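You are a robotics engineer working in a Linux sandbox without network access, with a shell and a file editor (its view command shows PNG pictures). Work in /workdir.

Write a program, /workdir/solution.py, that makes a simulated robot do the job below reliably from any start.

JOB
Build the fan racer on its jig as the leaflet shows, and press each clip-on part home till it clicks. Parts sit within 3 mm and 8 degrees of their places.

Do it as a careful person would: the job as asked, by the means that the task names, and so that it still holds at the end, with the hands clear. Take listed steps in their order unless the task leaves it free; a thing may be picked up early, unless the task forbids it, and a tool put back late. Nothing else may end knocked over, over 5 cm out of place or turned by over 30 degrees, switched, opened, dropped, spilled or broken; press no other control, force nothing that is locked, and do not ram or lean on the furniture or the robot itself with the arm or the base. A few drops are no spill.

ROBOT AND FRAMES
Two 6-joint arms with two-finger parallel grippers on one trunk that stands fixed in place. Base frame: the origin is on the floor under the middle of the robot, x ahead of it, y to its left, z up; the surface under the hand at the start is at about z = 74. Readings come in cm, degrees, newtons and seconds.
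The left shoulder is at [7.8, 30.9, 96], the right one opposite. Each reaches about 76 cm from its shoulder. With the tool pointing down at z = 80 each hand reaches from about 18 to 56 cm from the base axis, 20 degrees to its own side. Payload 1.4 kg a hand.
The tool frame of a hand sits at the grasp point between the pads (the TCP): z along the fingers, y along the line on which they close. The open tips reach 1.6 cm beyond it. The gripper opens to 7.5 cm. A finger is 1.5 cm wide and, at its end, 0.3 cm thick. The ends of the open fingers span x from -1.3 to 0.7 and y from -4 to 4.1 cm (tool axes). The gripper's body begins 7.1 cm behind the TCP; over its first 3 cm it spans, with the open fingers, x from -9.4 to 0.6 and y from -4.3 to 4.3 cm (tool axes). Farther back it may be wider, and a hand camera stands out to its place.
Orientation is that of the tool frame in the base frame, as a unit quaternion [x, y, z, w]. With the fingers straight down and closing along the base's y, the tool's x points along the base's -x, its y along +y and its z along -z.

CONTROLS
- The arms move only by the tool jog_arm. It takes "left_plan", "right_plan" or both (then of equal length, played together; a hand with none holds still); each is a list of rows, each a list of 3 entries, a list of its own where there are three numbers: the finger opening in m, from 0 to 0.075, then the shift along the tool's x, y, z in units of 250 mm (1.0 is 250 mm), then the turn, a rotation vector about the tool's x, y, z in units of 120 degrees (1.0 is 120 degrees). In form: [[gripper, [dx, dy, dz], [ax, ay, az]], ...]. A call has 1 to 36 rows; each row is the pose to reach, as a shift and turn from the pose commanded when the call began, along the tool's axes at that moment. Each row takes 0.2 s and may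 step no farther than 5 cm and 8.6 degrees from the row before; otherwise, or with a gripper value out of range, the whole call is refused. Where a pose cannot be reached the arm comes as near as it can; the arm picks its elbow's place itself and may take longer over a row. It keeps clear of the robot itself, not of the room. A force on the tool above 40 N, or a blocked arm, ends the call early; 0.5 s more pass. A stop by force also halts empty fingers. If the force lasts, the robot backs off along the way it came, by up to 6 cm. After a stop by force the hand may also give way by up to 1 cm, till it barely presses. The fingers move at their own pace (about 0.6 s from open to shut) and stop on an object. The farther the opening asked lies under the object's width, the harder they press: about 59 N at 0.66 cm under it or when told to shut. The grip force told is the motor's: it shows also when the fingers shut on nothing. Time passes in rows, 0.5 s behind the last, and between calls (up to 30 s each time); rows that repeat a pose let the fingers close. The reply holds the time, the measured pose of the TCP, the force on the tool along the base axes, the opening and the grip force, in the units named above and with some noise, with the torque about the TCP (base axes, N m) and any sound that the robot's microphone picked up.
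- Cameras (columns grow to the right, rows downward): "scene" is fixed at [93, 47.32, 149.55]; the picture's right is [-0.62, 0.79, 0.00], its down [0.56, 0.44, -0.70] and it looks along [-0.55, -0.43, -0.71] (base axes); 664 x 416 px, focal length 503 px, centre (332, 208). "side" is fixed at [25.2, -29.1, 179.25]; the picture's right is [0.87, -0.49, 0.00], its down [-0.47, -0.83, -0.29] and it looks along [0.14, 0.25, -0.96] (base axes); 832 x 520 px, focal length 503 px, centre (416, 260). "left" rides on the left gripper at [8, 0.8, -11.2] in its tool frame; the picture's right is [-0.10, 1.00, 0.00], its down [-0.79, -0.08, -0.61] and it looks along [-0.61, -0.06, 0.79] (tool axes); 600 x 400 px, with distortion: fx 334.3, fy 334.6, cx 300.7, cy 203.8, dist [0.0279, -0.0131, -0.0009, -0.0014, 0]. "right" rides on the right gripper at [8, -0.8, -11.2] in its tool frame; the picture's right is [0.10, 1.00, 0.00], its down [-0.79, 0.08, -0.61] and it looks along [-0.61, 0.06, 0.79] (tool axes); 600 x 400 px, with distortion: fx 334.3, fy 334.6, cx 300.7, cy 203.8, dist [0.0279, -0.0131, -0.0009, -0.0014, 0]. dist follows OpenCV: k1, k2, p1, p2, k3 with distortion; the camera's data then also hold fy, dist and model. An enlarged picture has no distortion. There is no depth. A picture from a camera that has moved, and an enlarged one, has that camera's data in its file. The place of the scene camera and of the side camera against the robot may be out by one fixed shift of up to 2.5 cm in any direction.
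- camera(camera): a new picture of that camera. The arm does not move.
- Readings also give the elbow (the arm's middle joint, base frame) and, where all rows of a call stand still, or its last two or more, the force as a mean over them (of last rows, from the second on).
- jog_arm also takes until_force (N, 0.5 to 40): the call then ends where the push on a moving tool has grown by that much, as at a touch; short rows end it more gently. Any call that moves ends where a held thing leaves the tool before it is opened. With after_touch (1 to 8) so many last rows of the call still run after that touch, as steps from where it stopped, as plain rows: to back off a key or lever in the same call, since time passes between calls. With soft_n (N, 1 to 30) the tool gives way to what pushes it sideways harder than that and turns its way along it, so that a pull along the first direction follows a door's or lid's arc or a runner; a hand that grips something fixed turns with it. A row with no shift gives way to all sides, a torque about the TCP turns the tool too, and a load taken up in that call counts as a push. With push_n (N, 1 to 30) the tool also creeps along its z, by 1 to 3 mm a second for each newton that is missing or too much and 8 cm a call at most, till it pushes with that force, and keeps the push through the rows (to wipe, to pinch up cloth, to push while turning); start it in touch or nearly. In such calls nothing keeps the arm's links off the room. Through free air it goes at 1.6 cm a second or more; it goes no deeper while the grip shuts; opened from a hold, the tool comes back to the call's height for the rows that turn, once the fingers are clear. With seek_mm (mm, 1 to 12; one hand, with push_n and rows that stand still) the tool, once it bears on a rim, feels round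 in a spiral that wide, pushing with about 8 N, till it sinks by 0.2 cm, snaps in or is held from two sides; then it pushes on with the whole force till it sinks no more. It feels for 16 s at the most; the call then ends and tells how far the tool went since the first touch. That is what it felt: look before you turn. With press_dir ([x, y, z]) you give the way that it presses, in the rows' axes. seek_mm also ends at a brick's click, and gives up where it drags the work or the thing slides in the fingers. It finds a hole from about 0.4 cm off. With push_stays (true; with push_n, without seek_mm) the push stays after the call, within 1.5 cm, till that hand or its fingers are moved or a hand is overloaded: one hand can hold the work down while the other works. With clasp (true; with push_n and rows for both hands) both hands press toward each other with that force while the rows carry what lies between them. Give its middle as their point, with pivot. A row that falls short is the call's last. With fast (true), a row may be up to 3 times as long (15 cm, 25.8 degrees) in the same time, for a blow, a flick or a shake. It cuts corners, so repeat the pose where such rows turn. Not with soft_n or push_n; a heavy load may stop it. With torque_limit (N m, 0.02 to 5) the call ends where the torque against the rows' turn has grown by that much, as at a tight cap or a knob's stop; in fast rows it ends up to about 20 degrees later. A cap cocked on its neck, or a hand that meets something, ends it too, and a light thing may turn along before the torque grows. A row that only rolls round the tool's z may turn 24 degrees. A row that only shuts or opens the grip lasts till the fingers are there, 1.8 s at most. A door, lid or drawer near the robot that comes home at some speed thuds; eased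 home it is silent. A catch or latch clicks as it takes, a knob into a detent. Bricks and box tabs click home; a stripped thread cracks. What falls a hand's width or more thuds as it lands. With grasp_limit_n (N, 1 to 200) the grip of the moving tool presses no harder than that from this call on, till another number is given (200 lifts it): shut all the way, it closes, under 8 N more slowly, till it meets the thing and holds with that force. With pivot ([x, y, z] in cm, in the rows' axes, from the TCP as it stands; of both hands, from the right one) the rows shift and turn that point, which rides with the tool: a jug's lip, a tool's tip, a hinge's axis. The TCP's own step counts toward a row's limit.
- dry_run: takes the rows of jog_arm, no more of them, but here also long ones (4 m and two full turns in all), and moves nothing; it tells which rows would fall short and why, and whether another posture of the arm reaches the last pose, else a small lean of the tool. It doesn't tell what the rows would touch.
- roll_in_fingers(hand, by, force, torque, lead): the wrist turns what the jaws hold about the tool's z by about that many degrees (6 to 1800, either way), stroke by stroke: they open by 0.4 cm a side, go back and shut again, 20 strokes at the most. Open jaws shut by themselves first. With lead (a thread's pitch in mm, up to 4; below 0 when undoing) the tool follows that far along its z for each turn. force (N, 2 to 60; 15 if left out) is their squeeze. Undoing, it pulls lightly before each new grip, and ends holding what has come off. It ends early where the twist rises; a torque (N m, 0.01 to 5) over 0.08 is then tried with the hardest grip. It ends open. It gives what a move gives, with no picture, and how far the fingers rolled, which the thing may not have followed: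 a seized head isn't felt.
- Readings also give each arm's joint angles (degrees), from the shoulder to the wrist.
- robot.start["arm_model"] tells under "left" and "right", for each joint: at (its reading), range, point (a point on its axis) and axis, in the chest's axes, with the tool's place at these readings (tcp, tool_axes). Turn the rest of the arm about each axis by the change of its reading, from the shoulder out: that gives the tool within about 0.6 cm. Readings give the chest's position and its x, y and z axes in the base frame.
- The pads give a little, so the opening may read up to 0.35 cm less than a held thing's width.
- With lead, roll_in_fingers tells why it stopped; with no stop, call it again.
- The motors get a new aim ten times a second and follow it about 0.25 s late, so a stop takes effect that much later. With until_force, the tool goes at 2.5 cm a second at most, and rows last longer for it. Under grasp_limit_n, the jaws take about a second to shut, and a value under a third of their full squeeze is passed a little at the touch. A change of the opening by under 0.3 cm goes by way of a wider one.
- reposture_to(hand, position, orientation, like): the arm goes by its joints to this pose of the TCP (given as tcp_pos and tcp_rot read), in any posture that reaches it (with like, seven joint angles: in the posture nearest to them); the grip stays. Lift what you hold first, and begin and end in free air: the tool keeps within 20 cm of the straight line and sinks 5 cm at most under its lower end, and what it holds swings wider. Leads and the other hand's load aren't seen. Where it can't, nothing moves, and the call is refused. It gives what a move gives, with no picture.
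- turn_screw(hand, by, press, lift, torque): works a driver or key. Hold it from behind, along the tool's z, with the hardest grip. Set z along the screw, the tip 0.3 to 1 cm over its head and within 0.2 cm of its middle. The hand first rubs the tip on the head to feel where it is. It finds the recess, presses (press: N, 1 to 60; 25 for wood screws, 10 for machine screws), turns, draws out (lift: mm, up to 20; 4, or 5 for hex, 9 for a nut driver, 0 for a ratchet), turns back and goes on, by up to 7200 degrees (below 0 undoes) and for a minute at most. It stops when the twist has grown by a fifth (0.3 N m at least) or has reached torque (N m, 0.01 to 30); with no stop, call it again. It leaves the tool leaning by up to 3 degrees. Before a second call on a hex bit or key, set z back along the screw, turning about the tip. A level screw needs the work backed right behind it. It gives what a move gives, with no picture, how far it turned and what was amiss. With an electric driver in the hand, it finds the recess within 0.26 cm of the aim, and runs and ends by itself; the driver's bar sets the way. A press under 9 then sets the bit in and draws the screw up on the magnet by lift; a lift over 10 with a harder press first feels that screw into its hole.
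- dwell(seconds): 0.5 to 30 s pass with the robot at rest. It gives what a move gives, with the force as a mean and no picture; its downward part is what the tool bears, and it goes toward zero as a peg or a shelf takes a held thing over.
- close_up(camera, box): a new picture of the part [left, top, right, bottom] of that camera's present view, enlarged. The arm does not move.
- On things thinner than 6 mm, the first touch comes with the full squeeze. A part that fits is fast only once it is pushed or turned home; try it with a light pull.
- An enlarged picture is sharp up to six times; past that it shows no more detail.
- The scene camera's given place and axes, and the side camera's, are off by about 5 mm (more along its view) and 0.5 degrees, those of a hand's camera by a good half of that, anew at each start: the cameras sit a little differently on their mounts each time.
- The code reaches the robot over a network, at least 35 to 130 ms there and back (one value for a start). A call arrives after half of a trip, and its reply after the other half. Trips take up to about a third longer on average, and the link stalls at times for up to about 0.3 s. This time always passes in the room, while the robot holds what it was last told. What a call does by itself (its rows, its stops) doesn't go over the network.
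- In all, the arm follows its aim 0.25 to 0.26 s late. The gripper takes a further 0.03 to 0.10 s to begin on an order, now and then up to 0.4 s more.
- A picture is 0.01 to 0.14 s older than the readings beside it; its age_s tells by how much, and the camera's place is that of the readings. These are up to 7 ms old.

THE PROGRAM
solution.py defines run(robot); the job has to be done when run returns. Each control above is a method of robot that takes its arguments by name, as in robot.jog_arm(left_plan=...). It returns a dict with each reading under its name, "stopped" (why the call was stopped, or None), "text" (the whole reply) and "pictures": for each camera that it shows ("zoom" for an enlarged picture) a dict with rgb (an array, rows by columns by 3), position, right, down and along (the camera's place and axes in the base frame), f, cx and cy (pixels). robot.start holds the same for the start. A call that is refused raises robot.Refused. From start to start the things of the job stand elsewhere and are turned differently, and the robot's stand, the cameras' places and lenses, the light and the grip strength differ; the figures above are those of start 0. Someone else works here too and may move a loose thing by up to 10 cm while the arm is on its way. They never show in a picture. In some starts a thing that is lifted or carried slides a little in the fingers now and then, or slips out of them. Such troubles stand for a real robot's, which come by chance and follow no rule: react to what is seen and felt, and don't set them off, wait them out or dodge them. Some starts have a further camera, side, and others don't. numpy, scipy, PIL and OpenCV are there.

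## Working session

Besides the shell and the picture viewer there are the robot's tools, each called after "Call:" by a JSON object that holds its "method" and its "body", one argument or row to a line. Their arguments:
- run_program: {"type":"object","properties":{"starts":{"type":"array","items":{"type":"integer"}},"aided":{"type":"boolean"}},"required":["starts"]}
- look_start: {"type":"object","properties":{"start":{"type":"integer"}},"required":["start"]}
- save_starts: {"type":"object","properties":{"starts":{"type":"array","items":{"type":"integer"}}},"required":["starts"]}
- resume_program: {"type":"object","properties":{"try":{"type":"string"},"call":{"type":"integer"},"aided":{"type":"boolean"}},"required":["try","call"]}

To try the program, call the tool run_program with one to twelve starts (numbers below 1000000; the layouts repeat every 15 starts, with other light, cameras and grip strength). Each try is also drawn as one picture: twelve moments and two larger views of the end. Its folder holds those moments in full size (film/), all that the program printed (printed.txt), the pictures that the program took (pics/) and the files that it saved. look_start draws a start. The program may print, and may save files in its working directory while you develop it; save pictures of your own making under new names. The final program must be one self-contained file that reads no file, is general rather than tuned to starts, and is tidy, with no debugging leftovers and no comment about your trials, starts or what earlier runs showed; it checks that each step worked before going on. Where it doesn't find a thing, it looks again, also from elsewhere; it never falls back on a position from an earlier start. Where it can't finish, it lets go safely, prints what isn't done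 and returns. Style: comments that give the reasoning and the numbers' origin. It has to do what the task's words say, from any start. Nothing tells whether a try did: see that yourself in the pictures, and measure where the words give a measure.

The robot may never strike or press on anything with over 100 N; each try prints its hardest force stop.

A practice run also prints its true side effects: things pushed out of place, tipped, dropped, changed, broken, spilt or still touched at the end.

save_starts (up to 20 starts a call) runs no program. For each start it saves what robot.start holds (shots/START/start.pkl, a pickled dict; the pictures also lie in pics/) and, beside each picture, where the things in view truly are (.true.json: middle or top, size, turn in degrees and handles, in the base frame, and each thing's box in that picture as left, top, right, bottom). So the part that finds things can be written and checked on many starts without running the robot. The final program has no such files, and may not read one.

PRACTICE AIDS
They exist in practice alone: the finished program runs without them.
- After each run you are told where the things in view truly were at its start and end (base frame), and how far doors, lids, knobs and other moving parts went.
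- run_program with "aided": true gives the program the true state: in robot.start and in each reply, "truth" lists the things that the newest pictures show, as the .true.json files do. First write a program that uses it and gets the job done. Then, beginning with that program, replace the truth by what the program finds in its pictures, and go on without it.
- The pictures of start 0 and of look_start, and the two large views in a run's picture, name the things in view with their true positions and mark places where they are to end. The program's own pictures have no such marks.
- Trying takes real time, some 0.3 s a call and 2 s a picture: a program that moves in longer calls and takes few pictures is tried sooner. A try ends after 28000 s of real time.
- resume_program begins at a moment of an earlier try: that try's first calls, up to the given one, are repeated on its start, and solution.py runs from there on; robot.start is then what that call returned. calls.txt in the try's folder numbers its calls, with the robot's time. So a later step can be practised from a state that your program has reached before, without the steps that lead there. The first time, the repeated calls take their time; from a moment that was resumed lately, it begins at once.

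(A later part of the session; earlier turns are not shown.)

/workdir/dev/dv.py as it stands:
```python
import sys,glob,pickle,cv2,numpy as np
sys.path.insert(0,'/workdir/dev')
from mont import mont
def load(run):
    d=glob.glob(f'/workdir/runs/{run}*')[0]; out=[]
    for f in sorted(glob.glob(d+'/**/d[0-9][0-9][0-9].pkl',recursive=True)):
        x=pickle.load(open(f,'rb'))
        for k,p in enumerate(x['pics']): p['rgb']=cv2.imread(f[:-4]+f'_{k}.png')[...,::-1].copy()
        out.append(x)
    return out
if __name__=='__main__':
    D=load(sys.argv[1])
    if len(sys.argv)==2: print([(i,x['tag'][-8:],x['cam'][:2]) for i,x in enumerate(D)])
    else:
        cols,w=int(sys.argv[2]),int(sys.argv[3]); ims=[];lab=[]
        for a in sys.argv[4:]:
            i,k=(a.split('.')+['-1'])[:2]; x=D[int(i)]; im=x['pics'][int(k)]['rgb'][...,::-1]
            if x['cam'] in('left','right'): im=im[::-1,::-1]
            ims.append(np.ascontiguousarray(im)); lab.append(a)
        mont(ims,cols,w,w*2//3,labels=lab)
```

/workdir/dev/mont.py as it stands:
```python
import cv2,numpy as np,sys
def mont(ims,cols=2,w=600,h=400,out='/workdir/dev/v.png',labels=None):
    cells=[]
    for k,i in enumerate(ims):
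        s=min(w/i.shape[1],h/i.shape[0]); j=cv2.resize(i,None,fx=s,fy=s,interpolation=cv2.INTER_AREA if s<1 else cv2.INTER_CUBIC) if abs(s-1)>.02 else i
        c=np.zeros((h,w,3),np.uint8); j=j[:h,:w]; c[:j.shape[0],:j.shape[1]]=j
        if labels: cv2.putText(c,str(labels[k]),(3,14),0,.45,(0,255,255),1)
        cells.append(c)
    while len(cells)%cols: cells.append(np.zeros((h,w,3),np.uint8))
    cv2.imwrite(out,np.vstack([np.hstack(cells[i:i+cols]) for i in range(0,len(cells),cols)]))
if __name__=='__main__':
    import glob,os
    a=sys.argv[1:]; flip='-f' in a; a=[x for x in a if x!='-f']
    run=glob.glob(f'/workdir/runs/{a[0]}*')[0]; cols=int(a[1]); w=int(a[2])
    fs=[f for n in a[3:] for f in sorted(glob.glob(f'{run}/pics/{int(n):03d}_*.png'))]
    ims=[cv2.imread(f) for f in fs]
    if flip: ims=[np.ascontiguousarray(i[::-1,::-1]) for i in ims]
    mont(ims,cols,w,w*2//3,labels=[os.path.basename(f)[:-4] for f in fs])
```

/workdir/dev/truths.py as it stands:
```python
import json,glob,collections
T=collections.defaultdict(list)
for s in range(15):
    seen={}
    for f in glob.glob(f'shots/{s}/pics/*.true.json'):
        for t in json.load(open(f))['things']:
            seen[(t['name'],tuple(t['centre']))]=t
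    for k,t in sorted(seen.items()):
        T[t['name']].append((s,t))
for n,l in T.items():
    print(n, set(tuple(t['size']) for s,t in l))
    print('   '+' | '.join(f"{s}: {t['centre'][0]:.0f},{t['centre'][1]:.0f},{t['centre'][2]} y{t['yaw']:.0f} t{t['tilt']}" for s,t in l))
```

```bash
cd /workdir && cat src/g_bench.py src/h_job.py dev/dbg.py dev/x2.py dev/mk.sh dev/w.py
```

```text
# ---------------------------------------------------------------------------------------------
# The bench: what is where, and how the hands look and move about on it.
# ---------------------------------------------------------------------------------------------
class Trouble(Exception):
    """A step didn't work; the part has to be looked for again."""


class Part(Thing):
    def __init__(self, kind, T):
        super().__init__(SHAPES[kind], T, 0)
        self.kind, self.seated = kind, False
        corners = corners_of(self.pieces)
        self.middle = (corners.min(0) + corners.max(0)) / 2
        self.radius = norm(corners - self.middle, axis=1).max()
        self.hull = corners[ConvexHull(corners).vertices]

    @property
    def centre(self):
        return apply(self.node.T, self.middle)


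def tool_axes(heading, tilt, roll=0):
    """The tool pointing down, leant outward by tilt along a heading, and rolled."""
    return turn(EZ, heading) @ turn(EY, 180 - tilt) @ turn(EZ, roll)


def hand_model(opening):
    """What the hand hides from its own camera."""
    return fingers_model(opening, HIDDEN, 0.1) + [box((-9.4, 0.7), (-4.8, 4.8), (-11, -6.9), HIDDEN, trust=0)]


class Bench:
    def __init__(self, robot):
        self.robot, self.arms = robot, [Arm(robot, side) for side in SIDES]
        self.rng, self.tints, self.parts = np.random.default_rng(0), {}, []
        self.held = self.hold = None

    def lay_out(self, mat):
        self.mat, self.car = mat, mat @ CHASSIS_ON_MAT
        self.fixed = [Thing(MAT_SHAPE, mat, lines=MAT_LINES), Thing(CHASSIS_SHAPE, self.car)]

    def space(self, without=None):
        solids = [(t.pieces, t.node.T) for t in self.fixed + self.parts if t not in (without, self.held)]
        farthest = apply(without.node.T, without.hull)[:, 0].max() if without else 0
        return Space(solids, self.mat, max(self.mat[0, 3] + 19, farthest + 1))

    # ---- looking

    def picture(self, camera, view=None, point=None, radius=0):
        """A camera's whole picture, or the part of a view of it that lies within radius of a point."""
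        height, width = self.robot.start["pictures"][camera]["rgb"].shape[:2]
        size = np.array([width, height])
        middle, half = size / 2, size / 2
        if view is not None:
            half = half * np.clip(radius * view.f / norm(point - view.eye.T[:3, 3]) / half[1], 1 / 6, 1)
            middle = np.clip(view.pixels(point), half, size - half)
        return self.robot.close_up(camera=camera, box=[int(v) for v in np.r_[middle - half, middle + half]])["pictures"]["zoom"]

    def hand_view(self, arm):
        """A picture of a hand's camera, with the camera placed on the mat; None if the mat isn't made out."""
        picture = self.picture(arm.side)
        arm.note_pose(camera_pose(picture) @ inv(arm.eye_read))
        arm.flex.unsettle(0.04)
        self.tints[arm.side] = mat_tint(picture["rgb"], self.tints.get(arm.side, (0, 0)))
        view = View(picture, None, self.tints[arm.side], (hand_model(arm.width), inv(arm.eye)))
        for again in range(3):
            view.slopes = arm.flex.slopes(arm.joints, arm.slack, arm.eye[:3, 3])
            view.eye = Node(arm.tool @ arm.eye, spread=view.slopes @ arm.flex.spread @ view.slopes.T)
            if self.held:
                self.held.node = Node(view.eye.T @ self.hold)
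            at_point = arm.flex.slopes(arm.joints, arm.slack, 6 * EZ)[3:]
            doubt, things = np.sqrt(np.trace(at_point @ arm.flex.spread @ at_point.T)), self.fixed + self.parts
            if doubt > 0.7 or again:
                align_roughly(view, things, self.rng)
            fit = Fit([view], things, (1.2, 0.7, 0.4, 0.2) if doubt > 0.3 or again else (0.5, 0.25))
            if self.locked(fit):
                return view
            arm.flex.unsettle(0.3)
        return None

    def locked(self, fit):
        """Whether the mat's lines or the chassis were found where they belong. A fit that has gone astray gets under 0.1."""
        (lines, line_count), (edges, edge_count) = fit.support(printed=True), fit.support(self.fixed[1])
        return (lines > 0.2 and line_count > 15) or (edges > 0.25 and edge_count > 30)

    def look(self, arm, part=None, belief=None):
        """Learns where the hand is, and measures a part in a closer picture: a loose one from a belief (a
        node), the held one from the spread of its pose in the hand. Returns how well the part's edges fit."""
        view = self.hand_view(arm)
        if view is None:
            raise Trouble(f"the {arm.side} camera doesn't make out the mat")
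        support = 1.0
        if part:
            tie, weight = None, part.weight
            if part is self.held:
                part.node = Node(view.eye.T @ self.hold, 100, 100)
                tie = Tie(view.eye, part.node, self.hold, belief)
            else:
                part.node = belief
            closer = View(self.picture(arm.side, view, part.centre, part.radius + 0.8), view.eye, view.tint[:2], view.hand)
            part.weight, things = 1.0, self.fixed + self.parts
            fit = Fit([view, closer], things, (0.4, 0.2, 0.1, 0.06), tie)
            support, part.weight = fit.support(part)[0], weight
            self.watch(fit, [view, closer], part)
            if tie:
                self.hold = inv(view.eye.T) @ part.node.T
            part.node = Node(part.node.T)
        else:
            self.watch(Fit([view], self.fixed + self.parts, (0.12,)), [view], None)
        arm.flex.learn(view.slopes, view.eye)
        self.view = view
        return support

    def watch(self, fit, views, part):
        pass

    def calibrate(self, arm):
        """Looks at the chassis from two postures, and finds the open fingers in the picture, which tells how
        the camera sits on its mount."""
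        side = SIDES[arm.side]
        for ahead, tilt, roll in ((-6, 12, 0), (-5, 28, 25 * side)):
            self.travel(arm, moved(tool_axes(-10 * side, tilt, roll), self.car[:3, 3] + (ahead - tilt / 6, 8 * side, 13)))
            self.look(arm)
        view = View(self.picture(arm.side), Node(self.view.eye.T), self.tints[arm.side])
        fingers = Thing(fingers_model(arm.width, BLACK), Node(view.eye.T @ inv(arm.eye), 0.25, 0.3))
        fit = Fit([view], self.fixed + self.parts + [fingers], (0.6, 0.35, 0.2, 0.1, 0.06), spacing=4)
        self.watch(fit, [view], fingers)
        if fit.support(fingers)[0] > 0.3:
            before, arm.eye = arm.eye, inv(fingers.node.T) @ view.eye.T
            arm.flex.values[36:] = gap(arm.flex.mounts()[1] @ before @ inv(arm.eye), np.eye(4))
        return fit.support(fingers)[0]

    # ---- moving

    def travel(self, arm, goal, space=None):
        """Swings an arm to a pose by its joints, drawn up and in as far as it takes to pass 2 cm clear of everything."""
        space, start, end = space or self.space(), arm.angles, arm.flex.angles(goal)
        load = apply(arm.eye @ self.hold, self.held.hull) if self.held else np.zeros((0, 3))
        ramp, best = np.linspace(0, 1, 40)[:, None], None
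        for up, fold in ((0, 0), (4, 3), (8, 4), (8, 12), (14, 8), (14, 20), (22, 15), (22, 30), (32, 30), (32, 50)):
            raised = [np.clip(a + (0, -up, fold, (up - fold) / 2, 0, 0), np.minimum(LOWEST, a), np.maximum(HIGHEST, a)) for a in (start, end)]
            corners = [start, *raised, end]
            way = np.vstack([a + (b - a) * ramp[::step] for a, b, step in zip(corners, corners[1:], (3, 1, 3))])
            tools = arm.flex.tool(way)
            carried = load @ tools[:, :3, :3].swapaxes(1, 2) + tools[:, None, :3, 3]
            points = np.concatenate([*gripper_points(tools, np.full(len(tools), max(arm.opening, arm.width)), 0), carried], 1)
            steps = np.array([apart(a, b) for a, b in zip(tools, tools[1:])])
            rows = np.r_[0, np.cumsum((steps / (4.2, 7.4)).max(1) + 1e-9)]
            wide, near = space.clearance(points, 6), space.clearance(points, 4)
            wanted = np.minimum(np.minimum(wide[0] + rows, wide[-1] + rows[-1] - rows), 1.0)
            wrists = tools[:, :3, 3] - tools[:, :3, :3] @ WRIST_TO_TCP - shoulder_of(arm.side)
            short = max((wanted - wide).max(), 3 * (min(near[0], near[-1], 0.5) - near).max(), 17 - norm(wrists[:, :2], axis=1).min())
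            if best is None or short < best[0]:
                best = short, way, rows
            if short < 0.2:
                break
        _, way, rows = best
        marks = np.r_[np.linspace(0, max(rows[-1] - 0.4, 0), int(rows[-1]) + 2)[1:], rows[-1]]
        self.check(arm.follow(np.array([np.interp(marks, rows, joint) for joint in way.T]).T, rest=1))

    def check(self, reply):
        if reply["stopped"]:
            raise Trouble(f"the arm was stopped: {reply['stopped']}")

    def park(self, arm):
        side = SIDES[arm.side]
        goal = moved(tool_axes(30 * side, 10), (29, 44 * side, 101))
        if norm(arm.tool[:3, 3] - goal[:3, 3]) > 8:
            self.travel(arm, goal)

# ---------------------------------------------------------------------------------------------
# The job
# ---------------------------------------------------------------------------------------------
def spread_of(degrees, cm, axes=np.eye(3)):
    both = np.kron(np.eye(2), axes)
    return both @ np.diag(np.r_[rad(np.ones(3) * degrees), np.ones(3) * cm] ** 2) @ both.T


class Job(Bench):
    def lying(self, part, cm, degrees):
        """The belief that a part lies about where it was seen; if that is flat, it has the height of what is under it."""
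        T = part.node.T
        lowest = apply(T, part.hull)[:, 2].min()
        flat = np.abs(T[2, :3]).max() > 0.998 and min(abs(lowest - MAT_Z), abs(lowest - TABLE_Z)) < 0.15
        return Node(T, spread=spread_of((0.3, 0.3, degrees), (cm, cm, 0.02)) if flat else spread_of(degrees, cm))

    def take(self, part, route):
        arm, number, cost = route.start()
        if not np.isfinite(cost):
            raise Trouble("no grasp is within reach")
        g = route.grasps
        tool, width = g.tool[number], g.width[number]
        _, alike, room = (a.item() for a in route.stances(arm, part.node.T[None], tool[None], width, True))
        part.node = Node(part.node.T @ route.kind.alike[alike])
        print(f"take {part.kind} {arm.side} cost {cost:.1f} w {width:.2f} room {room} weak {g.weakness[number]:.1f} tilt {deg(np.arccos(-(part.node.T @ tool)[2, 2])):.0f}")
        for other in self.arms:
            if other is not arm:
                self.park(other)
        stance = lambda back: part.node.T @ tool @ shift(0, 0, -back)
        arm.opening = min(width + 2 * (0.3 + max(room - 0.2, 0)), WIDEST)
        self.travel(arm, stance(6.5))
        s1 = self.look(arm, part, self.lying(part, 0.3, 5))
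        self.check(arm.move(stance(2.5)))
        s2 = self.look(arm, part, self.lying(part, 0.15, 2))
        self.check(arm.move(stance(0), 1.0))
        off = arm.settle(stance(0), -stance(0)[:3, 2], 0.12)
        self.check(arm.grip(width - 0.8))
        arm.flex.unsettle(0.1)
        T = part.node.T
        s3 = self.look(arm, part, Node(T, spread=spread_of(2.5, (0.12, 0.12, 0.05))))
        self.held, self.hold = part, inv(self.view.eye.T) @ part.node.T
        print(f"  sup {s1:.2f} {s2:.2f} {s3:.2f} off {off:.2f} width {arm.width} F {arm.reply[arm.side + '_grasp_force']} moved", np.round(apart(T, part.node.T), 2), "in hand", self.show(gap(tool, inv(arm.eye @ self.hold))))
        if abs(arm.width - width + 0.15) > 0.45:
            raise Trouble("missed")
        self.check(arm.move(moved(arm.tool, 4 * EZ)))
        return arm, number

    def show(self, g):
        return "%.1f,%.1f,%.1f° %.2f,%.2f,%.2f" % (*deg(g[:3]), *g[3:])

    def look_held(self, arm):
        before = self.hold
        support = self.look(arm, self.held, spread_of(1.0, 0.06))
        return support, apart(before, self.hold)

    def bring(self, arm, goal, lead):
        part = self.held
        stance = lambda up: moved(goal, up * EZ) @ inv(arm.eye @ self.hold)
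        self.travel(arm, stance(4.0))
        s1 = self.look_held(arm)
        self.check(arm.move(stance(lead + 0.5)))
        s2 = self.look_held(arm)
        foot = (arm.eye @ self.hold)[:3, 3]
        self.check(arm.move(stance(lead + 0.25)))
        for _ in range(3):
            off = arm.settle(stance(lead + 0.25), EZ, 0.06, foot)
            self.look_held(arm)
            miss = gap(part.node.T, goal)
            print(f"  over: off {off:.2f} seen", self.show(miss))
            if norm(miss[3:5]) < 0.1:
                break
        print("  held", np.round([s1[0], *s1[1], s2[0], *s2[1]], 2))

    def let_go(self, arm, width, room):
        part = self.held
        part.node, self.held = Node(arm.tool @ arm.eye @ self.hold), None
        arm.grip(width + 2 * (0.15 + max(room - 0.2, 0)))
        self.check(arm.move(arm.tool @ shift(0, 0, -5)))

    def set_down(self, arm, goal, width, room):
        part = self.held
        stance = lambda up: moved(goal, up * EZ) @ inv(arm.eye @ self.hold)
        self.travel(arm, stance(3.5))
        self.look_held(arm)
        self.check(arm.move(stance(-0.1), 1.0))
        self.let_go(arm, width, room)
        part.node = Node(moved(goal, 0 * EZ))
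        s = self.look(arm, part, self.lying(part, 0.3, 5))
        print(f"  set down {s:.2f}", self.show(gap(part.node.T, goal)))

import pickle,traceback,re
np.set_printoptions(suppress=True,precision=2,linewidth=170)
def draw(view,fit,part=None):
    im=np.ascontiguousarray(np.clip(view.rgb[...,::-1],0,255).astype(np.uint8))
    for m in (fit.marks if fit else []):
        if m.view is view:
            px=view.pixels(apply(m.thing.node.T,m.points))
            for p,a in zip(px,m.agreed):
                c=(0,255,0) if a>.4 else (0,255,255) if a>.1 else (0,0,255)
                cv2.circle(im,tuple(int(v) for v in np.round((p-.5)*8)),5,c,-1,cv2.LINE_AA,3)
    return np.ascontiguousarray(im[::-1,::-1]) if view.hand is not None else im
SHOT=[0]
def _watch(self,fit,views,part):
    SHOT[0]+=1
    for k,v in enumerate(views): cv2.imwrite(f'w{SHOT[0]:03d}_{k}.jpg',draw(v,fit),[cv2.IMWRITE_JPEG_QUALITY,88])
Bench.watch=_watch
def extra(r):
    return ' | '.join(l for l in r['text'].split('\n') if not re.match(r'(left|right)[_ ]|chest|time',l))
def kindof(name): return 'wheels' if 'wheel' in name else name.split()[-1]
def seed(job,robot):
    seen={}
    for t in robot.start['truth']: seen[t['name'],tuple(np.round(t['centre']))]=t
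    g=[t for t in seen.values() if t['name']=='fan guard'][0]['centre']; M=shift(g[0]+.48,g[1]+21.98,75.2); job.lay_out(M)
    for t in seen.values():
        k=kindof(t['name']); c=corners_of(SHAPES[k]); mid=(c.min(0)+c.max(0))/2
        T=shift(*t['centre'])@turn(EZ,t['yaw'])@shift(*-mid)
        if k!='wheels' and t['tilt']==0: T[2,3]=t['foot_top_z'][0]
        if k=='motor': T=M@MOTOR_ON_MAT
        if k=='propeller': T=M@PROPELLER_ON_MAT
        p=Part(k,T); p.flat=t['tilt']==0 or k=='motor'; job.parts.append(p)

def press(job,arm,goal,mode):
    part=job.held; down=(arm.aim[:3,:3].T@(arm.flex.tool(arm.angles)[:3,:3]@forward(arm.side,arm.joints)[0][:3,:3].T).T@-EZ)
    t0=arm.reply['time']; p0=arm.tool
    r=arm.send([arm.aim]*3,push_n=20,seek_mm=4,press_dir=down.tolist()); arm.aim=None
    print('  PRESS',round(r['time']-t0,1),'s',job.show(gap(arm.tool,p0)),arm.force,arm.width,r['stopped'],extra(r))
    arm.flex.unsettle(.2)
    s=job.look(arm,part,spread_of(3,.2)); print('  after',round(s,2),job.show(gap(part.node.T,goal)),'shot',SHOT[0])
def run(robot):
    job=Job(robot); seed(job,robot)
    for arm in job.arms[::-1]: job.park(arm)
    for arm in job.arms:
        s=job.calibrate(arm); print('cal',round(s,2),job.show(gap(arm.eye,arm.eye_read)),arm.flex.values[:6],arm.reply['time'])
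        if arm is job.arms[0]: job.park(arm)
    for kind,S in STEPS[:8]:
        if kind=='wheels' and S[0,3]>0 and 0: continue
        cands=[p for p in job.parts if p.kind==kind and not p.seated and p.flat]
        if not cands: continue
        part=cands[0]; seat=job.car@S
        try:
            for hop in range(3):
                route=Route(job.arms,job.space(part),job.mat,part,seat)
                arm,n=job.take(part,route); g=route.grasps
                goal,final,room=route.goal(arm,inv(arm.eye@job.hold),g.width[n],g.touch[n],g.weakness[n])
                if final: break
                job.set_down(arm,goal,g.width[n],room)
            job.bring(arm,goal,KINDS[kind].lead)
            press(job,arm,goal,0)
            job.let_go(arm,g.width[n],room); part.seated=True
            s=job.look(arm,part,Node(part.node.T,.2,3)); print('  END',kind,round(s,2),job.show(gap(part.node.T,goal)),'t',arm.reply['time'],'shot',SHOT[0])
        except Trouble as e:
            print('TROUBLE',e,SHOT[0]); job.held=None; arm=job.arms[0] if job.arms[0].reply['time']>job.arms[1].reply['time'] else job.arms[1]
            arm.grip(arm.width+1); arm.move(moved(arm.tool,6*EZ))
#!/bin/sh
cd /workdir; cat src/*.py "$@" > solution.py; python3 -m py_compile solution.py
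import sys,glob,cv2
sys.path.insert(0,'/workdir/dev'); from mont import mont
a=sys.argv[1:]; d=glob.glob(f'/workdir/runs/{a[0]}*')[0]; cols,w=int(a[1]),int(a[2]); ims=[]
for x in a[3:]:
    n,k=(x.split('.')+['1'])[:2]; f=glob.glob(f'{d}/**/w{int(n):03d}_{k}.jpg',recursive=True) or glob.glob(f'{d}/**/w{int(n):03d}_0.jpg',recursive=True)
    ims.append(cv2.imread(f[0]))
mont(ims,cols,w,w*2//3,labels=a[3:])
```

```bash
cd /workdir && cat runs/012_start12/printed.txt | cut -c1-330 | head -90; cat dev/lib.py
```

```text
cal 0.61 -0.1,0.3,0.2° -0.44,-0.09,0.74 [ 0.68  0.88  0.36  2.63 -0.44  2.  ] 12.8
cal 0.61 -0.1,0.3,0.0° -0.20,-0.22,0.51 [ 0.17  0.88 -1.08 -1.15 -0.39 -3.25] 22.5
take wheels left cost 6.5 w 3.72 room 0.5 weak 2.8 tilt 18
  sup 0.49 0.42 0.45 off 0.09 width 3.66 F 57.5 moved [0.32 1.53] in hand 0.5,0.6,-0.9° 0.01,0.10,-0.06
  over: off 0.07 seen 0.2,-0.5,0.0° -0.01,-0.02,0.87
  held [0.49 0.05 0.74 0.43 0.04 0.36]
  PRESS 18.9 s 0.6,-2.9,0.1° 0.27,-0.23,-1.26 [-2.1  0.8  8.6] 3.66 None the left tool went since the first touch: [0.0, -0.03, -0.1]
  after 0.46 -0.1,-3.5,0.3° 0.34,-0.07,-0.06 shot 13
  END wheels 0.52 0.3,-0.4,0.1° -0.00,-0.03,0.02 t 80.6 shot 14
take wheels left cost 6.4 w 3.72 room 0.5 weak 2.8 tilt 12
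  sup 0.47 0.47 0.46 off 0.06 width 3.66 F 57.2 moved [0.11 0.3 ] in hand 0.1,0.1,0.1° 0.02,0.03,0.08
  over: off 0.05 seen 0.1,-0.2,-0.1° 0.16,0.11,0.88
  over: off 0.06 seen -0.1,0.2,0.1° 0.03,-0.14,0.98
  over: off 0.05 seen 0.4,0.2,-0.2° 0.04,0.03,0.97
  held [0.55 0.01 0.3  0.52 0.04 0.79]
  PRESS 19.5 s 0.2,-1.6,0.0° 0.28,-0.27,-1.41 [-3.1  3.1  9.5] 3.66 None the left tool went since the first touch: [0.06, -0.01, -0.14]
  after 0.52 0.9,-2.3,0.0° 0.30,-0.07,-0.12 shot 23
  END wheels 0.51 3.6,-0.5,0.0° 0.05,-0.05,0.03 t 142.9 shot 24
take keeper left cost 5.1 w 2.79 room 0.5 weak 2.3 tilt 0
  sup 0.78 0.74 0.78 off 0.13 width 2.7 F 57.9 moved [0.12 0.63] in hand 0.0,-0.2,-0.1° 0.01,-0.13,0.03
  over: off 0.20 seen 0.4,0.4,-0.1° -0.03,0.05,0.62
  held [0.8  0.08 0.19 0.68 0.03 0.8 ]
  PRESS 3.6 s -0.2,-0.4,0.1° 0.03,-0.04,-0.74 [-0.9  1.6  3. ] 2.7 stopped in row 3 (left hand): it sank and bears again, or is held from two sides; the commanded pose is now the measured one the left tool went since the first touch: [-0.05, 0.01, -0.04] | heard: snap | stopped in row 3 (left hand): it sank and bears again, or i
  after 0.47 0.2,0.3,0.1° 0.01,0.00,-0.01 shot 31
  END keeper 0.55 0.6,0.7,0.2° -0.02,0.02,0.01 t 182.5 shot 32
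take keeper left cost 4.3 w 2.79 room 0.5 weak 1.7 tilt 12
  sup 0.79 0.76 0.71 off 0.15 width 2.7 F 57.0 moved [0.18 0.89] in hand 0.8,0.8,0.5° 0.01,0.14,0.08
  over: off 0.06 seen -0.2,0.2,0.1° -0.04,-0.03,1.16
  held [0.62 0.03 0.17 0.54 0.06 0.63]
  PRESS 3.9 s 0.6,-0.4,0.1° 0.07,0.08,-1.09 [-0.3  0.5  1.7] 2.7 stopped in row 3 (left hand): it sank and bears again, or is held from two sides; the commanded pose is now the measured one the left tool went since the first touch: [-0.05, 0.05, -0.02] | stopped in row 3 (left hand): it sank and bears again, or is held from two 
  after 0.69 0.5,-0.0,0.3° 0.02,0.02,0.02 shot 39
  END keeper 0.71 0.0,-0.2,-0.4° 0.03,0.01,-0.05 t 218.7 shot 40
take jumper right cost 8.6 w 2.60 room 0.5 weak 2.8 tilt 36
  sup 0.79 0.73 0.58 off 0.15 width 2.49 F 56.6 moved [0.17 2.31] in hand -0.2,2.2,-0.8° 0.11,0.00,0.00
  over: off 0.08 seen -0.5,0.3,-0.3° -0.03,-0.01,0.65
  held [0.52 0.04 0.75 0.49 0.03 0.16]
  PRESS 4.3 s 0.2,0.0,-0.1° -0.07,0.01,-0.59 [ 2.5 -0.1  0.7] 2.46 stopped in row 3 (right hand): it sank and bears again, or is held from two sides; the commanded pose is now the measured one the right tool went since the first touch: [0.03, -0.01, -0.07] | heard: snap | stopped in row 3 (right hand): it sank and bears again, o
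  after 0.27 0.5,0.6,-0.3° 0.03,-0.01,0.03 shot 47
  END jumper 0.72 0.0,0.1,-0.1° -0.04,0.02,-0.02 t 268.7 shot 48
take strap left cost 3.4 w 4.82 room 0.5 weak 1.4 tilt 0
  sup 0.45 0.59 0.51 off 0.03 width 4.8 F 58.1 moved [0.03 0.5 ] in hand 0.3,0.2,0.1° -0.04,0.00,0.11
  over: off 0.08 seen 0.3,0.3,0.4° -0.04,0.06,1.06
  held [0.78 0.03 0.4  0.73 0.01 0.1 ]
  PRESS 4.0 s -0.1,-0.1,0.1° 0.03,-0.04,-0.94 [-0.2 -0.1 -1. ] 4.8 stopped in row 3 (left hand): it sank and bears again, or is held from two sides; the commanded pose is now the measured one the left tool went since the first touch: [-0.03, 0.01, 0.01] | heard: snap | stopped in row 3 (left hand): it sank and bears again, or is
  after 0.63 0.5,1.0,-0.1° 0.01,-0.02,-0.01 shot 55
  END strap 0.61 -0.1,0.5,0.1° -0.01,0.00,0.03 t 318.8 shot 56
take bumper left cost 5.3 w 5.78 room 0.5 weak 2.6 tilt 6
  sup 0.73 0.71 0.55 off 0.13 width 5.67 F 57.3 moved [0.1  1.08] in hand 0.2,1.7,0.1° -0.07,-0.00,-0.54
  over: off 0.08 seen 0.1,0.1,0.1° 0.08,0.02,1.23
  held [0.61 0.03 0.41 0.6  0.01 0.29]
  PRESS 3.9 s -0.0,0.7,0.1° 0.00,-0.01,-1.13 [ 1.2  0.4 -0.3] 5.67 stopped in row 3 (left hand): it sank and bears again, or is held from two sides; the commanded pose is now the measured one the left tool went since the first touch: [-0.05, 0.01, -0.04] | heard: snap | stopped in row 3 (left hand): it sank and bears again, or i
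  after 0.59 0.2,1.6,-0.4° 0.03,-0.01,0.09 shot 63
  END bumper 0.65 -0.8,0.6,0.1° 0.04,0.00,0.07 t 366.4 shot 64
import os
os.environ['OMP_NUM_THREADS']=os.environ['OPENBLAS_NUM_THREADS']='1'
import sys,pickle,json,glob
sys.path.insert(0,'/workdir/dev')
for f in sorted(glob.glob('/workdir/src/*.py')): exec(compile(open(f).read(),f,'exec'))
from dv import load
from mont import mont
np.set_printoptions(suppress=True,precision=3,linewidth=170)
def meas(r,side): return pose(Rotation.from_quat(r[side+'_tcp_rot']).as_matrix(),r[side+'_tcp_pos'])
def draw(view,fit,scale=1,flip=None,crop=None):
    im=np.clip(view.rgb[...,::-1],0,255).astype(np.uint8)
    if scale!=1: im=cv2.resize(im,None,fx=scale,fy=scale,interpolation=cv2.INTER_CUBIC)
    im=np.ascontiguousarray(im)
    for m in (fit.marks if fit else []):
        if m.view is view:
            px=view.pixels(apply(m.thing.node.T,m.points))*scale
            for p,a in zip(px,m.agreed):
                c=(0,255,0) if a>.4 else (0,255,255) if a>.1 else (0,0,255)
                cv2.circle(im,tuple(np.round((p-.5)*8).astype(int)),5 if scale<1.5 else 8,c,-1,cv2.LINE_AA,3)
    if crop is not None:
        c=(np.array(crop)*scale).astype(int); im=im[max(0,c[1]):c[3],max(0,c[0]):c[2]]
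    if (view.hand is not None) if flip is None else flip: im=np.ascontiguousarray(im[::-1,::-1])
    return im
def truths(s):
    seen={}
    for f in glob.glob(f'/workdir/shots/{s%15}/pics/*.true.json'):
        for t in json.load(open(f))['things']: seen[(t['name'],tuple(t['centre']))]=t
    return [t for k,t in sorted(seen.items())]
def matpose(s):
    g=[t for t in truths(s) if t['name']=='fan guard'][0]['centre']; return shift(g[0]+.48,g[1]+21.98,75.2)
def kindof(name): return 'wheels' if 'wheel' in name else name.split()[-1]
def tpose(t,M=None):
    k=kindof(t['name'])
    if k=='motor': return M@shift(10.0,-30.37,1.38)@turn(EZ,-90)
    if k=='propeller': return M@shift(.5,-30.47,1.0)@turn(EZ,-90)
    c=np.vstack([q.corners for q in SHAPES[k]]); mid=(c.min(0)+c.max(0))/2
    T=shift(*t['centre'])@turn(EZ,t['yaw'])@shift(*-mid)
    if k!='wheels' and t['tilt']==0: T[2,3]=t['foot_top_z'][0]
    return T
def oldfingers(w):
    L=[]
    for s in(-1,1):
        for prof in ([(1.6,-.6,.3),(-1.1,-3.4,.75)],[(-1.1,-3.4,.75),(-6.,-8.5,2.9),(-7.5,-9.4,2.9)]):
            L.append(Piece([(x,s*(w/2+y),z) for z,xb,t in prof for x in(xb,.65) for y in(0,t)],HIDDEN,.12,0))
    return L+[box((-9.4,.7),(-4.8,4.8),(-11,-6.9),HIDDEN,trust=0)]
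def mkviews(x,cm=1.,degrees=4):
    cam=x['cam']; T=camera_pose(x['pics'][0]); eye=Node(T,cm,degrees); hand=None
    if cam in('left','right'): hand=(oldfingers(x['r'][cam+'_width']),inv(T)@meas(x['r'],cam))
    return [View(p,eye,hand=hand) for p in x['pics']]
def trueworld(s):
    M=matpose(s); th=[Thing(MAT_SHAPE,M,lines=MAT_LINES),Thing(CHASSIS_SHAPE,M@CHASSIS_ON_MAT)]
    for t in truths(s):
        k=kindof(t['name'])
        if t['tilt']==0 or k=='motor': th.append(Thing(SHAPES[k],tpose(t,M),.7))
    return th
rng=np.random.default_rng(0)
def locate(V,th,fine=True):
    t=mat_tint(V[0].rgb)
    for v in V: v.tint=np.r_[t,0]
    align_roughly(V[0],th,rng); f=Fit(V[:1],th,(1.2,.7,.4,.25))
    if fine: f=Fit(V,th,(.25,.12,.08))
    return f
```

View /workdir/start0/pics/000_scene.png

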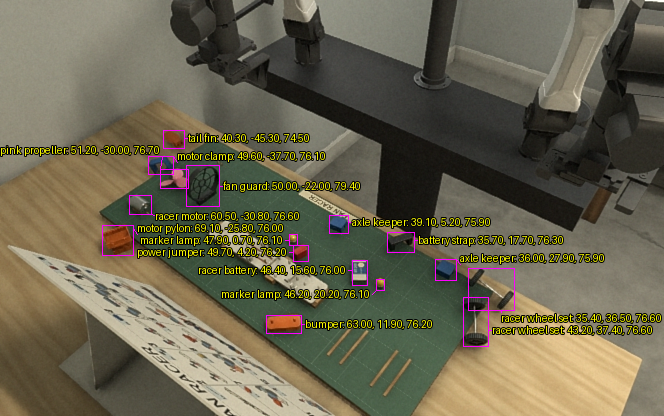

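```bash
cd /workdir && ls runs; ls dev/*.png 2>/dev/null; for d in runs/00[1-4]*; do echo $d $(ls $d/pics | grep png | wc -l); done; python3 dev/truths.py | head -40
```

```text
002_start0
003_start0
004_start0
005_start0
006_start13
006_start8
007_start10
007_start2
007_start6
007_start8
008_start0
009_start0
009_start1
009_start2
010_start0
010_start1
011_start0
011_start1
012_start12
dev/fit_battery.png
dev/fit_bumper.png
dev/fit_clamp.png
dev/fit_fin.png
dev/fit_guard.png
dev/fit_jumper.png
dev/fit_keeper.png
dev/fit_lamp.png
dev/fit_motor.png
dev/fit_propeller.png
dev/fit_pylon.png
dev/fit_strap.png
dev/fit_wheels.png
dev/leaf1.png
dev/leaf2.png
dev/sheet0.png
dev/sheet1.png
dev/v.png
dev/v1.png
dev/v2.png
runs/002_start0 15
runs/003_start0 12
runs/004_start0 36
axle keeper {(2.8, 2.8, 1.5)}
   0: 36,28,75.9 y4 t0 | 0: 39,5,75.9 y-171 t0 | 1: 28,13,75.5 y-147 t26 | 1: 57,3,75.9 y-67 t0 | 2: 39,30,75.9 y-76 t0 | 2: 44,32,75.9 y29 t0 | 3: 43,29,75.9 y-5 t0 | 3: 52,1,75.9 y11 t0 | 4: 31,-12,75.9 y-159 t0 | 4: 40,11,75.9 y167 t0 | 5: 33,22,75.3 y76 t28 | 5: 34,16,75.6 y-138 t31 | 6: 44,28,75.6 y-129 t32 | 6: 46,9,75.9 y112 t0 | 7: 42,15,75.9 y-117 t0 | 7: 51,30,75.9 y-141 t0 | 8: 33,14,75.9 y-39 t0 | 8: 39,39,75.4 y-34 t20 | 9: 28,32,75.4 y147 t23 | 9: 59,-12,75.9 y139 t0 | 10: 37,3,75.9 y153 t0 | 10: 45,30,75.9 y157 t0 | 11: 41,11,75.9 y81 t0 | 11: 70,7,75.9 y174 t0 | 12: 31,37,75.9 y23 t0 | 12: 46,41,75.9 y5 t0 | 13: 36,29,75.9 y179 t0 | 13: 57,6,75.9 y28 t0 | 14: 33,-3,75.4 y-177 t33 | 14: 49,29,75.9 y-44 t0
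battery strap {(1.6, 4.9, 2.2)}
   0: 36,18,76.3 y-119 t0 | 1: 35,-32,76.3 y61 t0 | 2: 43,5,76.3 y155 t0 | 3: 40,-8,75.8 y77 t18 | 4: 41,5,76.3 y29 t0 | 5: 45,-26,76.3 y32 t0 | 6: 59,-24,76.3 y77 t0 | 7: 36,-1,76.3 y-67 t0 | 8: 35,-22,76.3 y-152 t0 | 9: 30,3,75.8 y-117 t18 | 10: 32,37,74.8 y-177 t90 | 11: 43,-12,76.3 y176 t0 | 12: 41,21,76.3 y66 t0 | 13: 44,5,76.3 y149 t0 | 14: 48,-2,76.3 y160 t0
bumper {(2.4, 5.8, 2.0)}
   0: 63,12,76.2 y43 t0 | 1: 43,2,76.2 y173 t0 | 2: 28,16,75.0 y-10 t0 | 3: 56,38,75.5 y90 t32 | 4: 39,-1,76.2 y96 t0 | 5: 37,44,75.6 y106 t23 | 6: 29,17,76.0 y-95 t22 | 7: 44,29,76.2 y-146 t0 | 8: 47,38,75.5 y-90 t36 | 9: 31,11,76.2 y-34 t0 | 10: 52,41,76.2 y10 t0 | 11: 56,26,76.2 y-128 t0 | 12: 28,28,75.0 y8 t0 | 13: 28,27,75.0 y13 t0 | 14: 57,35,75.0 y-64 t0
fan guard {(1.2, 7.8, 8.4)}
   0: 50,-22,79.4 y-90 t0 | 1: 45,-27,79.4 y-90 t0 | 2: 45,-22,79.4 y-90 t0 | 3: 55,-22,79.4 y-90 t0 | 4: 45,-32,79.4 y-90 t0 | 5: 50,-17,79.4 y-90 t0 | 6: 45,-32,79.4 y-90 t0 | 7: 50,-22,79.4 y-90 t0 | 8: 45,-22,79.4 y-90 t0 | 9: 45,-27,79.4 y-90 t0 | 10: 50,-17,79.4 y-90 t0 | 11: 55,-32,79.4 y-90 t0 | 12: 45,-17,79.4 y-90 t0 | 13: 45,-27,79.4 y-90 t0 | 14: 50,-27,79.4 y-90 t0
marker lamp {(1.5, 1.4, 1.8)}
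   0: 46,20,76.1 y-173 t0 | 0: 48,1,76.1 y125 t0 | 1: 33,-9,76.1 y-40 t0 | 1: 59,26,76.1 y23 t0 | 2: 31,9,76.1 y-170 t0 | 2: 44,38,74.9 y-167 t0 | 3: 38,31,74.9 y-95 t0 | 3: 66,35,76.1 y-70 t0 | 4: 56,3,76.1 y-154 t0 | 4: 57,29,74.9 y19 t0 | 5: 49,-1,76.1 y-36 t0 | 5: 60,15,76.1 y-97 t0 | 6: 31,-21,76.1 y-133 t0 | 6: 60,-9,76.1 y-23 t0 | 7: 58,16,76.1 y9 t0 | 7: 64,27,76.1 y-70 t0 | 8: 40,27,76.1 y170 t0 | 8: 58,17,76.1 y-177 t0 | 9: 53,21,76.1 y-30 t0 | 9: 57,29,76.1 y-81 t0 | 10: 36,16,76.1 y112 t0 | 10: 64,1,76.1 y42 t0 | 11: 54,-9,76.1 y165 t0 | 11: 66,8,76.1 y-79 t0 | 12: 58,22,76.1 y158 t0 | 12: 60,34,76.1 y-69 t0 | 13: 43,27,76.1 y113 t0 | 13: 63,20,74.9 y-179 t0 | 14: 64,-4,76.1 y4 t0 | 14: 66,5,76.1 y20 t0
motor clamp {(1.8, 4.2, 3.0)}
   0: 50,-38,76.1 y34 t17 | 1: 51,-22,76.7 y-121 t0 | 2: 32,-1,76.7 y43 t0 | 3: 39,-20,76.1 y102 t17 | 4: 33,-27,76.7 y-57 t0 | 5: 38,-4,76.7 y-58 t0 | 6: 43,-11,76.7 y176 t0 | 7: 33,-33,76.1 y-104 t17 | 8: 40,-17,76.7 y141 t0 | 9: 50,-20,76.7 y89 t0 | 10: 65,8,76.7 y106 t0 | 11: 39,-22,76.1 y51 t17 | 12: 40,-24,76.7 y-140 t0 | 13: 35,-41,76.7 y-84 t0 | 14: 38,-36,76.7 y-21 t0
motor pylon {(4.5, 4.2, 4.0)}
   0: 69,-26,76.0 y158 t0 | 1: 45,-44,76.6 y49 t20 | 2: 59,4,77.2 y97 t0 | 3: 60,-17,77.2 y5 t0 | 4: 59,-18,77.2 y-156 t0 | 5: 42,-17,77.2 y132 t0 | 6: 30,-34,77.2 y-149 t0 | 7: 48,8,77.2 y154 t0 | 8: 33,-36,77.2 y36 t0 | 9: 59,-28,77.2 y-36 t0 | 10: 36,-11,77.2 y32 t0 | 11: 41,-45,77.2 y141 t0 | 12: 61,-29,77.2 y103 t0 | 13: 65,-29,75.8 y-78 t74 | 14: 64,-44,76.5 y65 t23
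pink propeller {(5.8, 6.2, 1.0)}
   0: 51,-30,76.7 y-90 t0 | 1: 46,-35,76.7 y-90 t0 | 2: 46,-30,76.7 y-90 t0 | 3: 56,-30,76.7 y-90 t0 | 4: 46,-40,76.7 y-90 t0 | 5: 51,-25,76.7 y-90 t0 | 6: 46,-40,76.7 y-90 t0 | 7: 51,-30,76.7 y-90 t0 | 8: 46,-30,76.7 y-90 t0 | 9: 46,-35,76.7 y-90 t0 | 10: 51,-25,76.7 y-90 t0 | 11: 56,-40,76.7 y-90 t0 | 12: 46,-25,76.7 y-90 t0 | 13: 46,-35,76.7 y-90 t0 | 14: 51,-35,76.7 y-90 t0
power jumper {(1.4, 2.6, 2.0)}
   0: 50,4,76.2 y-106 t0 | 1: 60,-22,76.2 y170 t0 | 2: 58,-4,76.2 y67 t0 | 3: 70,2,76.2 y150 t0 | 4: 36,-50,74.7 y152 t90 | 5: 63,-6,76.2 y-126 t0 | 6: 30,-41,76.2 y152 t0 | 7: 42,-39,74.7 y164 t90 | 8: 41,-7,76.2 y37 t0 | 9: 40,-32,76.2 y-130 t0 | 10: 33,-18,74.7 y-27 t90 | 11: 44,0,76.2 y3 t0 | 12: 48,-34,75.0 y-53 t0 | 13: 31,15,76.2 y-29 t0 | 14: 41,18,76.2 y120 t0
racer battery {(4.8, 2.6, 1.7)}
   0: 46,16,76.0 y-143 t0 | 1: 32,-26,76.0 y73 t0 | 2: 32,-19,76.0 y-121 t0 | 3: 40,-0,76.0 y-173 t0 | 4: 37,-12,76.0 y-65 t0 | 5: 48,20,76.0 y106 t0 | 6: 28,-8,75.7 y117 t25 | 7: 37,18,76.0 y96 t0 | 8: 42,9,76.0 y-21 t0 | 9: 35,-10,76.0 y-94 t0 | 10: 58,-14,76.0 y-100 t0 | 11: 47,26,76.0 y90 t0 | 12: 29,-14,75.9 y-37 t23 | 13: 45,20,76.0 y-46 t0 | 14: 40,9,76.0 y17 t0
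racer motor {(2.7, 2.7, 5.7)}
   0: 60,-31,76.6 y-180 t90 | 1: 56,-36,76.6 y-180 t90 | 2: 56,-31,76.6 y-180 t90 | 3: 66,-31,76.6 y-180 t90 | 4: 56,-41,76.6 y-180 t90 | 5: 60,-26,76.6 y-180 t90 | 6: 56,-41,76.6 y-180 t90 | 7: 60,-31,76.6 y-180 t90 | 8: 56,-31,76.6 y-180 t90 | 9: 56,-36,76.6 y-180 t90 | 10: 60,-26,76.6 y-180 t90 | 11: 66,-41,76.6 y-180 t90 | 12: 56,-26,76.6 y-180 t90 | 13: 56,-36,76.6 y-180 t90 | 14: 60,-36,76.6 y-180 t90
racer wheel set {(3.8, 7.2, 3.8)}
   0: 35,36,76.6 y177 t11 | 0: 43,37,76.6 y122 t11 | 1: 35,22,77.1 y153 t0 | 1: 38,37,75.9 y161 t55 | 2: 38,40,76.6 y179 t11 | 2: 53,38,76.6 y127 t11 | 3: 41,39,76.6 y176 t11 | 3: 51,16,77.1 y-167 t0 | 4: 44,27,76.6 y30 t11 | 4: 58,16,77.1 y-128 t0 | 5: 45,9,77.1 y37 t0 | 5: 53,41,77.1 y-98 t0 | 6: 36,30,75.9 y82 t0 | 6: 38,22,77.1 y10 t0 | 7: 50,39,76.6 y149 t11 | 7: 65,35,76.6 y83 t11 | 8: 31,32,76.6 y95 t11 | 8: 58,10,77.1 y110 t0 | 9: 47,34,76.6 y163 t11 | 9: 58,8,77.1 y-40 t0 | 10: 46,45,76.5 y-151 t16 | 10: 58,39,77.1 y-171 t0 | 11: 50,11,77.1 y173 t0 | 11: 69,27,76.6 y134 t11 | 12: 36,9,77.1 y142 t0 | 12: 58,8,77.1 y33 t0 | 13: 50,28,77.1 y-123 t28 | 13: 62,27,76.6 y89 t13 | 14: 42,30,77.1 y77 t0 | 14: 62,14,77.1 y-72 t0
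tail fin {(3.4, 1.6, 7.4)}
   0: 40,-45,74.5 y179 t96 | 1: 44,-17,78.9 y106 t0 | 2: 60,-34,78.9 y-92 t0 | 3: 46,-12,78.9 y-11 t0 | 4: 33,-42,78.9 y-44 t0 | 5: 68,-22,77.7 y-140 t0 | 6: 38,-9,78.9 y133 t0 | 7: 48,-2,78.9 y-74 t0 | 8: 32,-10,78.9 y49 t0 | 9: 31,-20,78.9 y-46 t0 | 10: 46,-34,77.7 y162 t0 | 11: 49,-7,78.9 y100 t0 | 12: 38,-31,78.9 y16 t0 | 13: 39,-22,78.9 y-115 t0 | 14: 40,-42,78.9 y-1 t0
```

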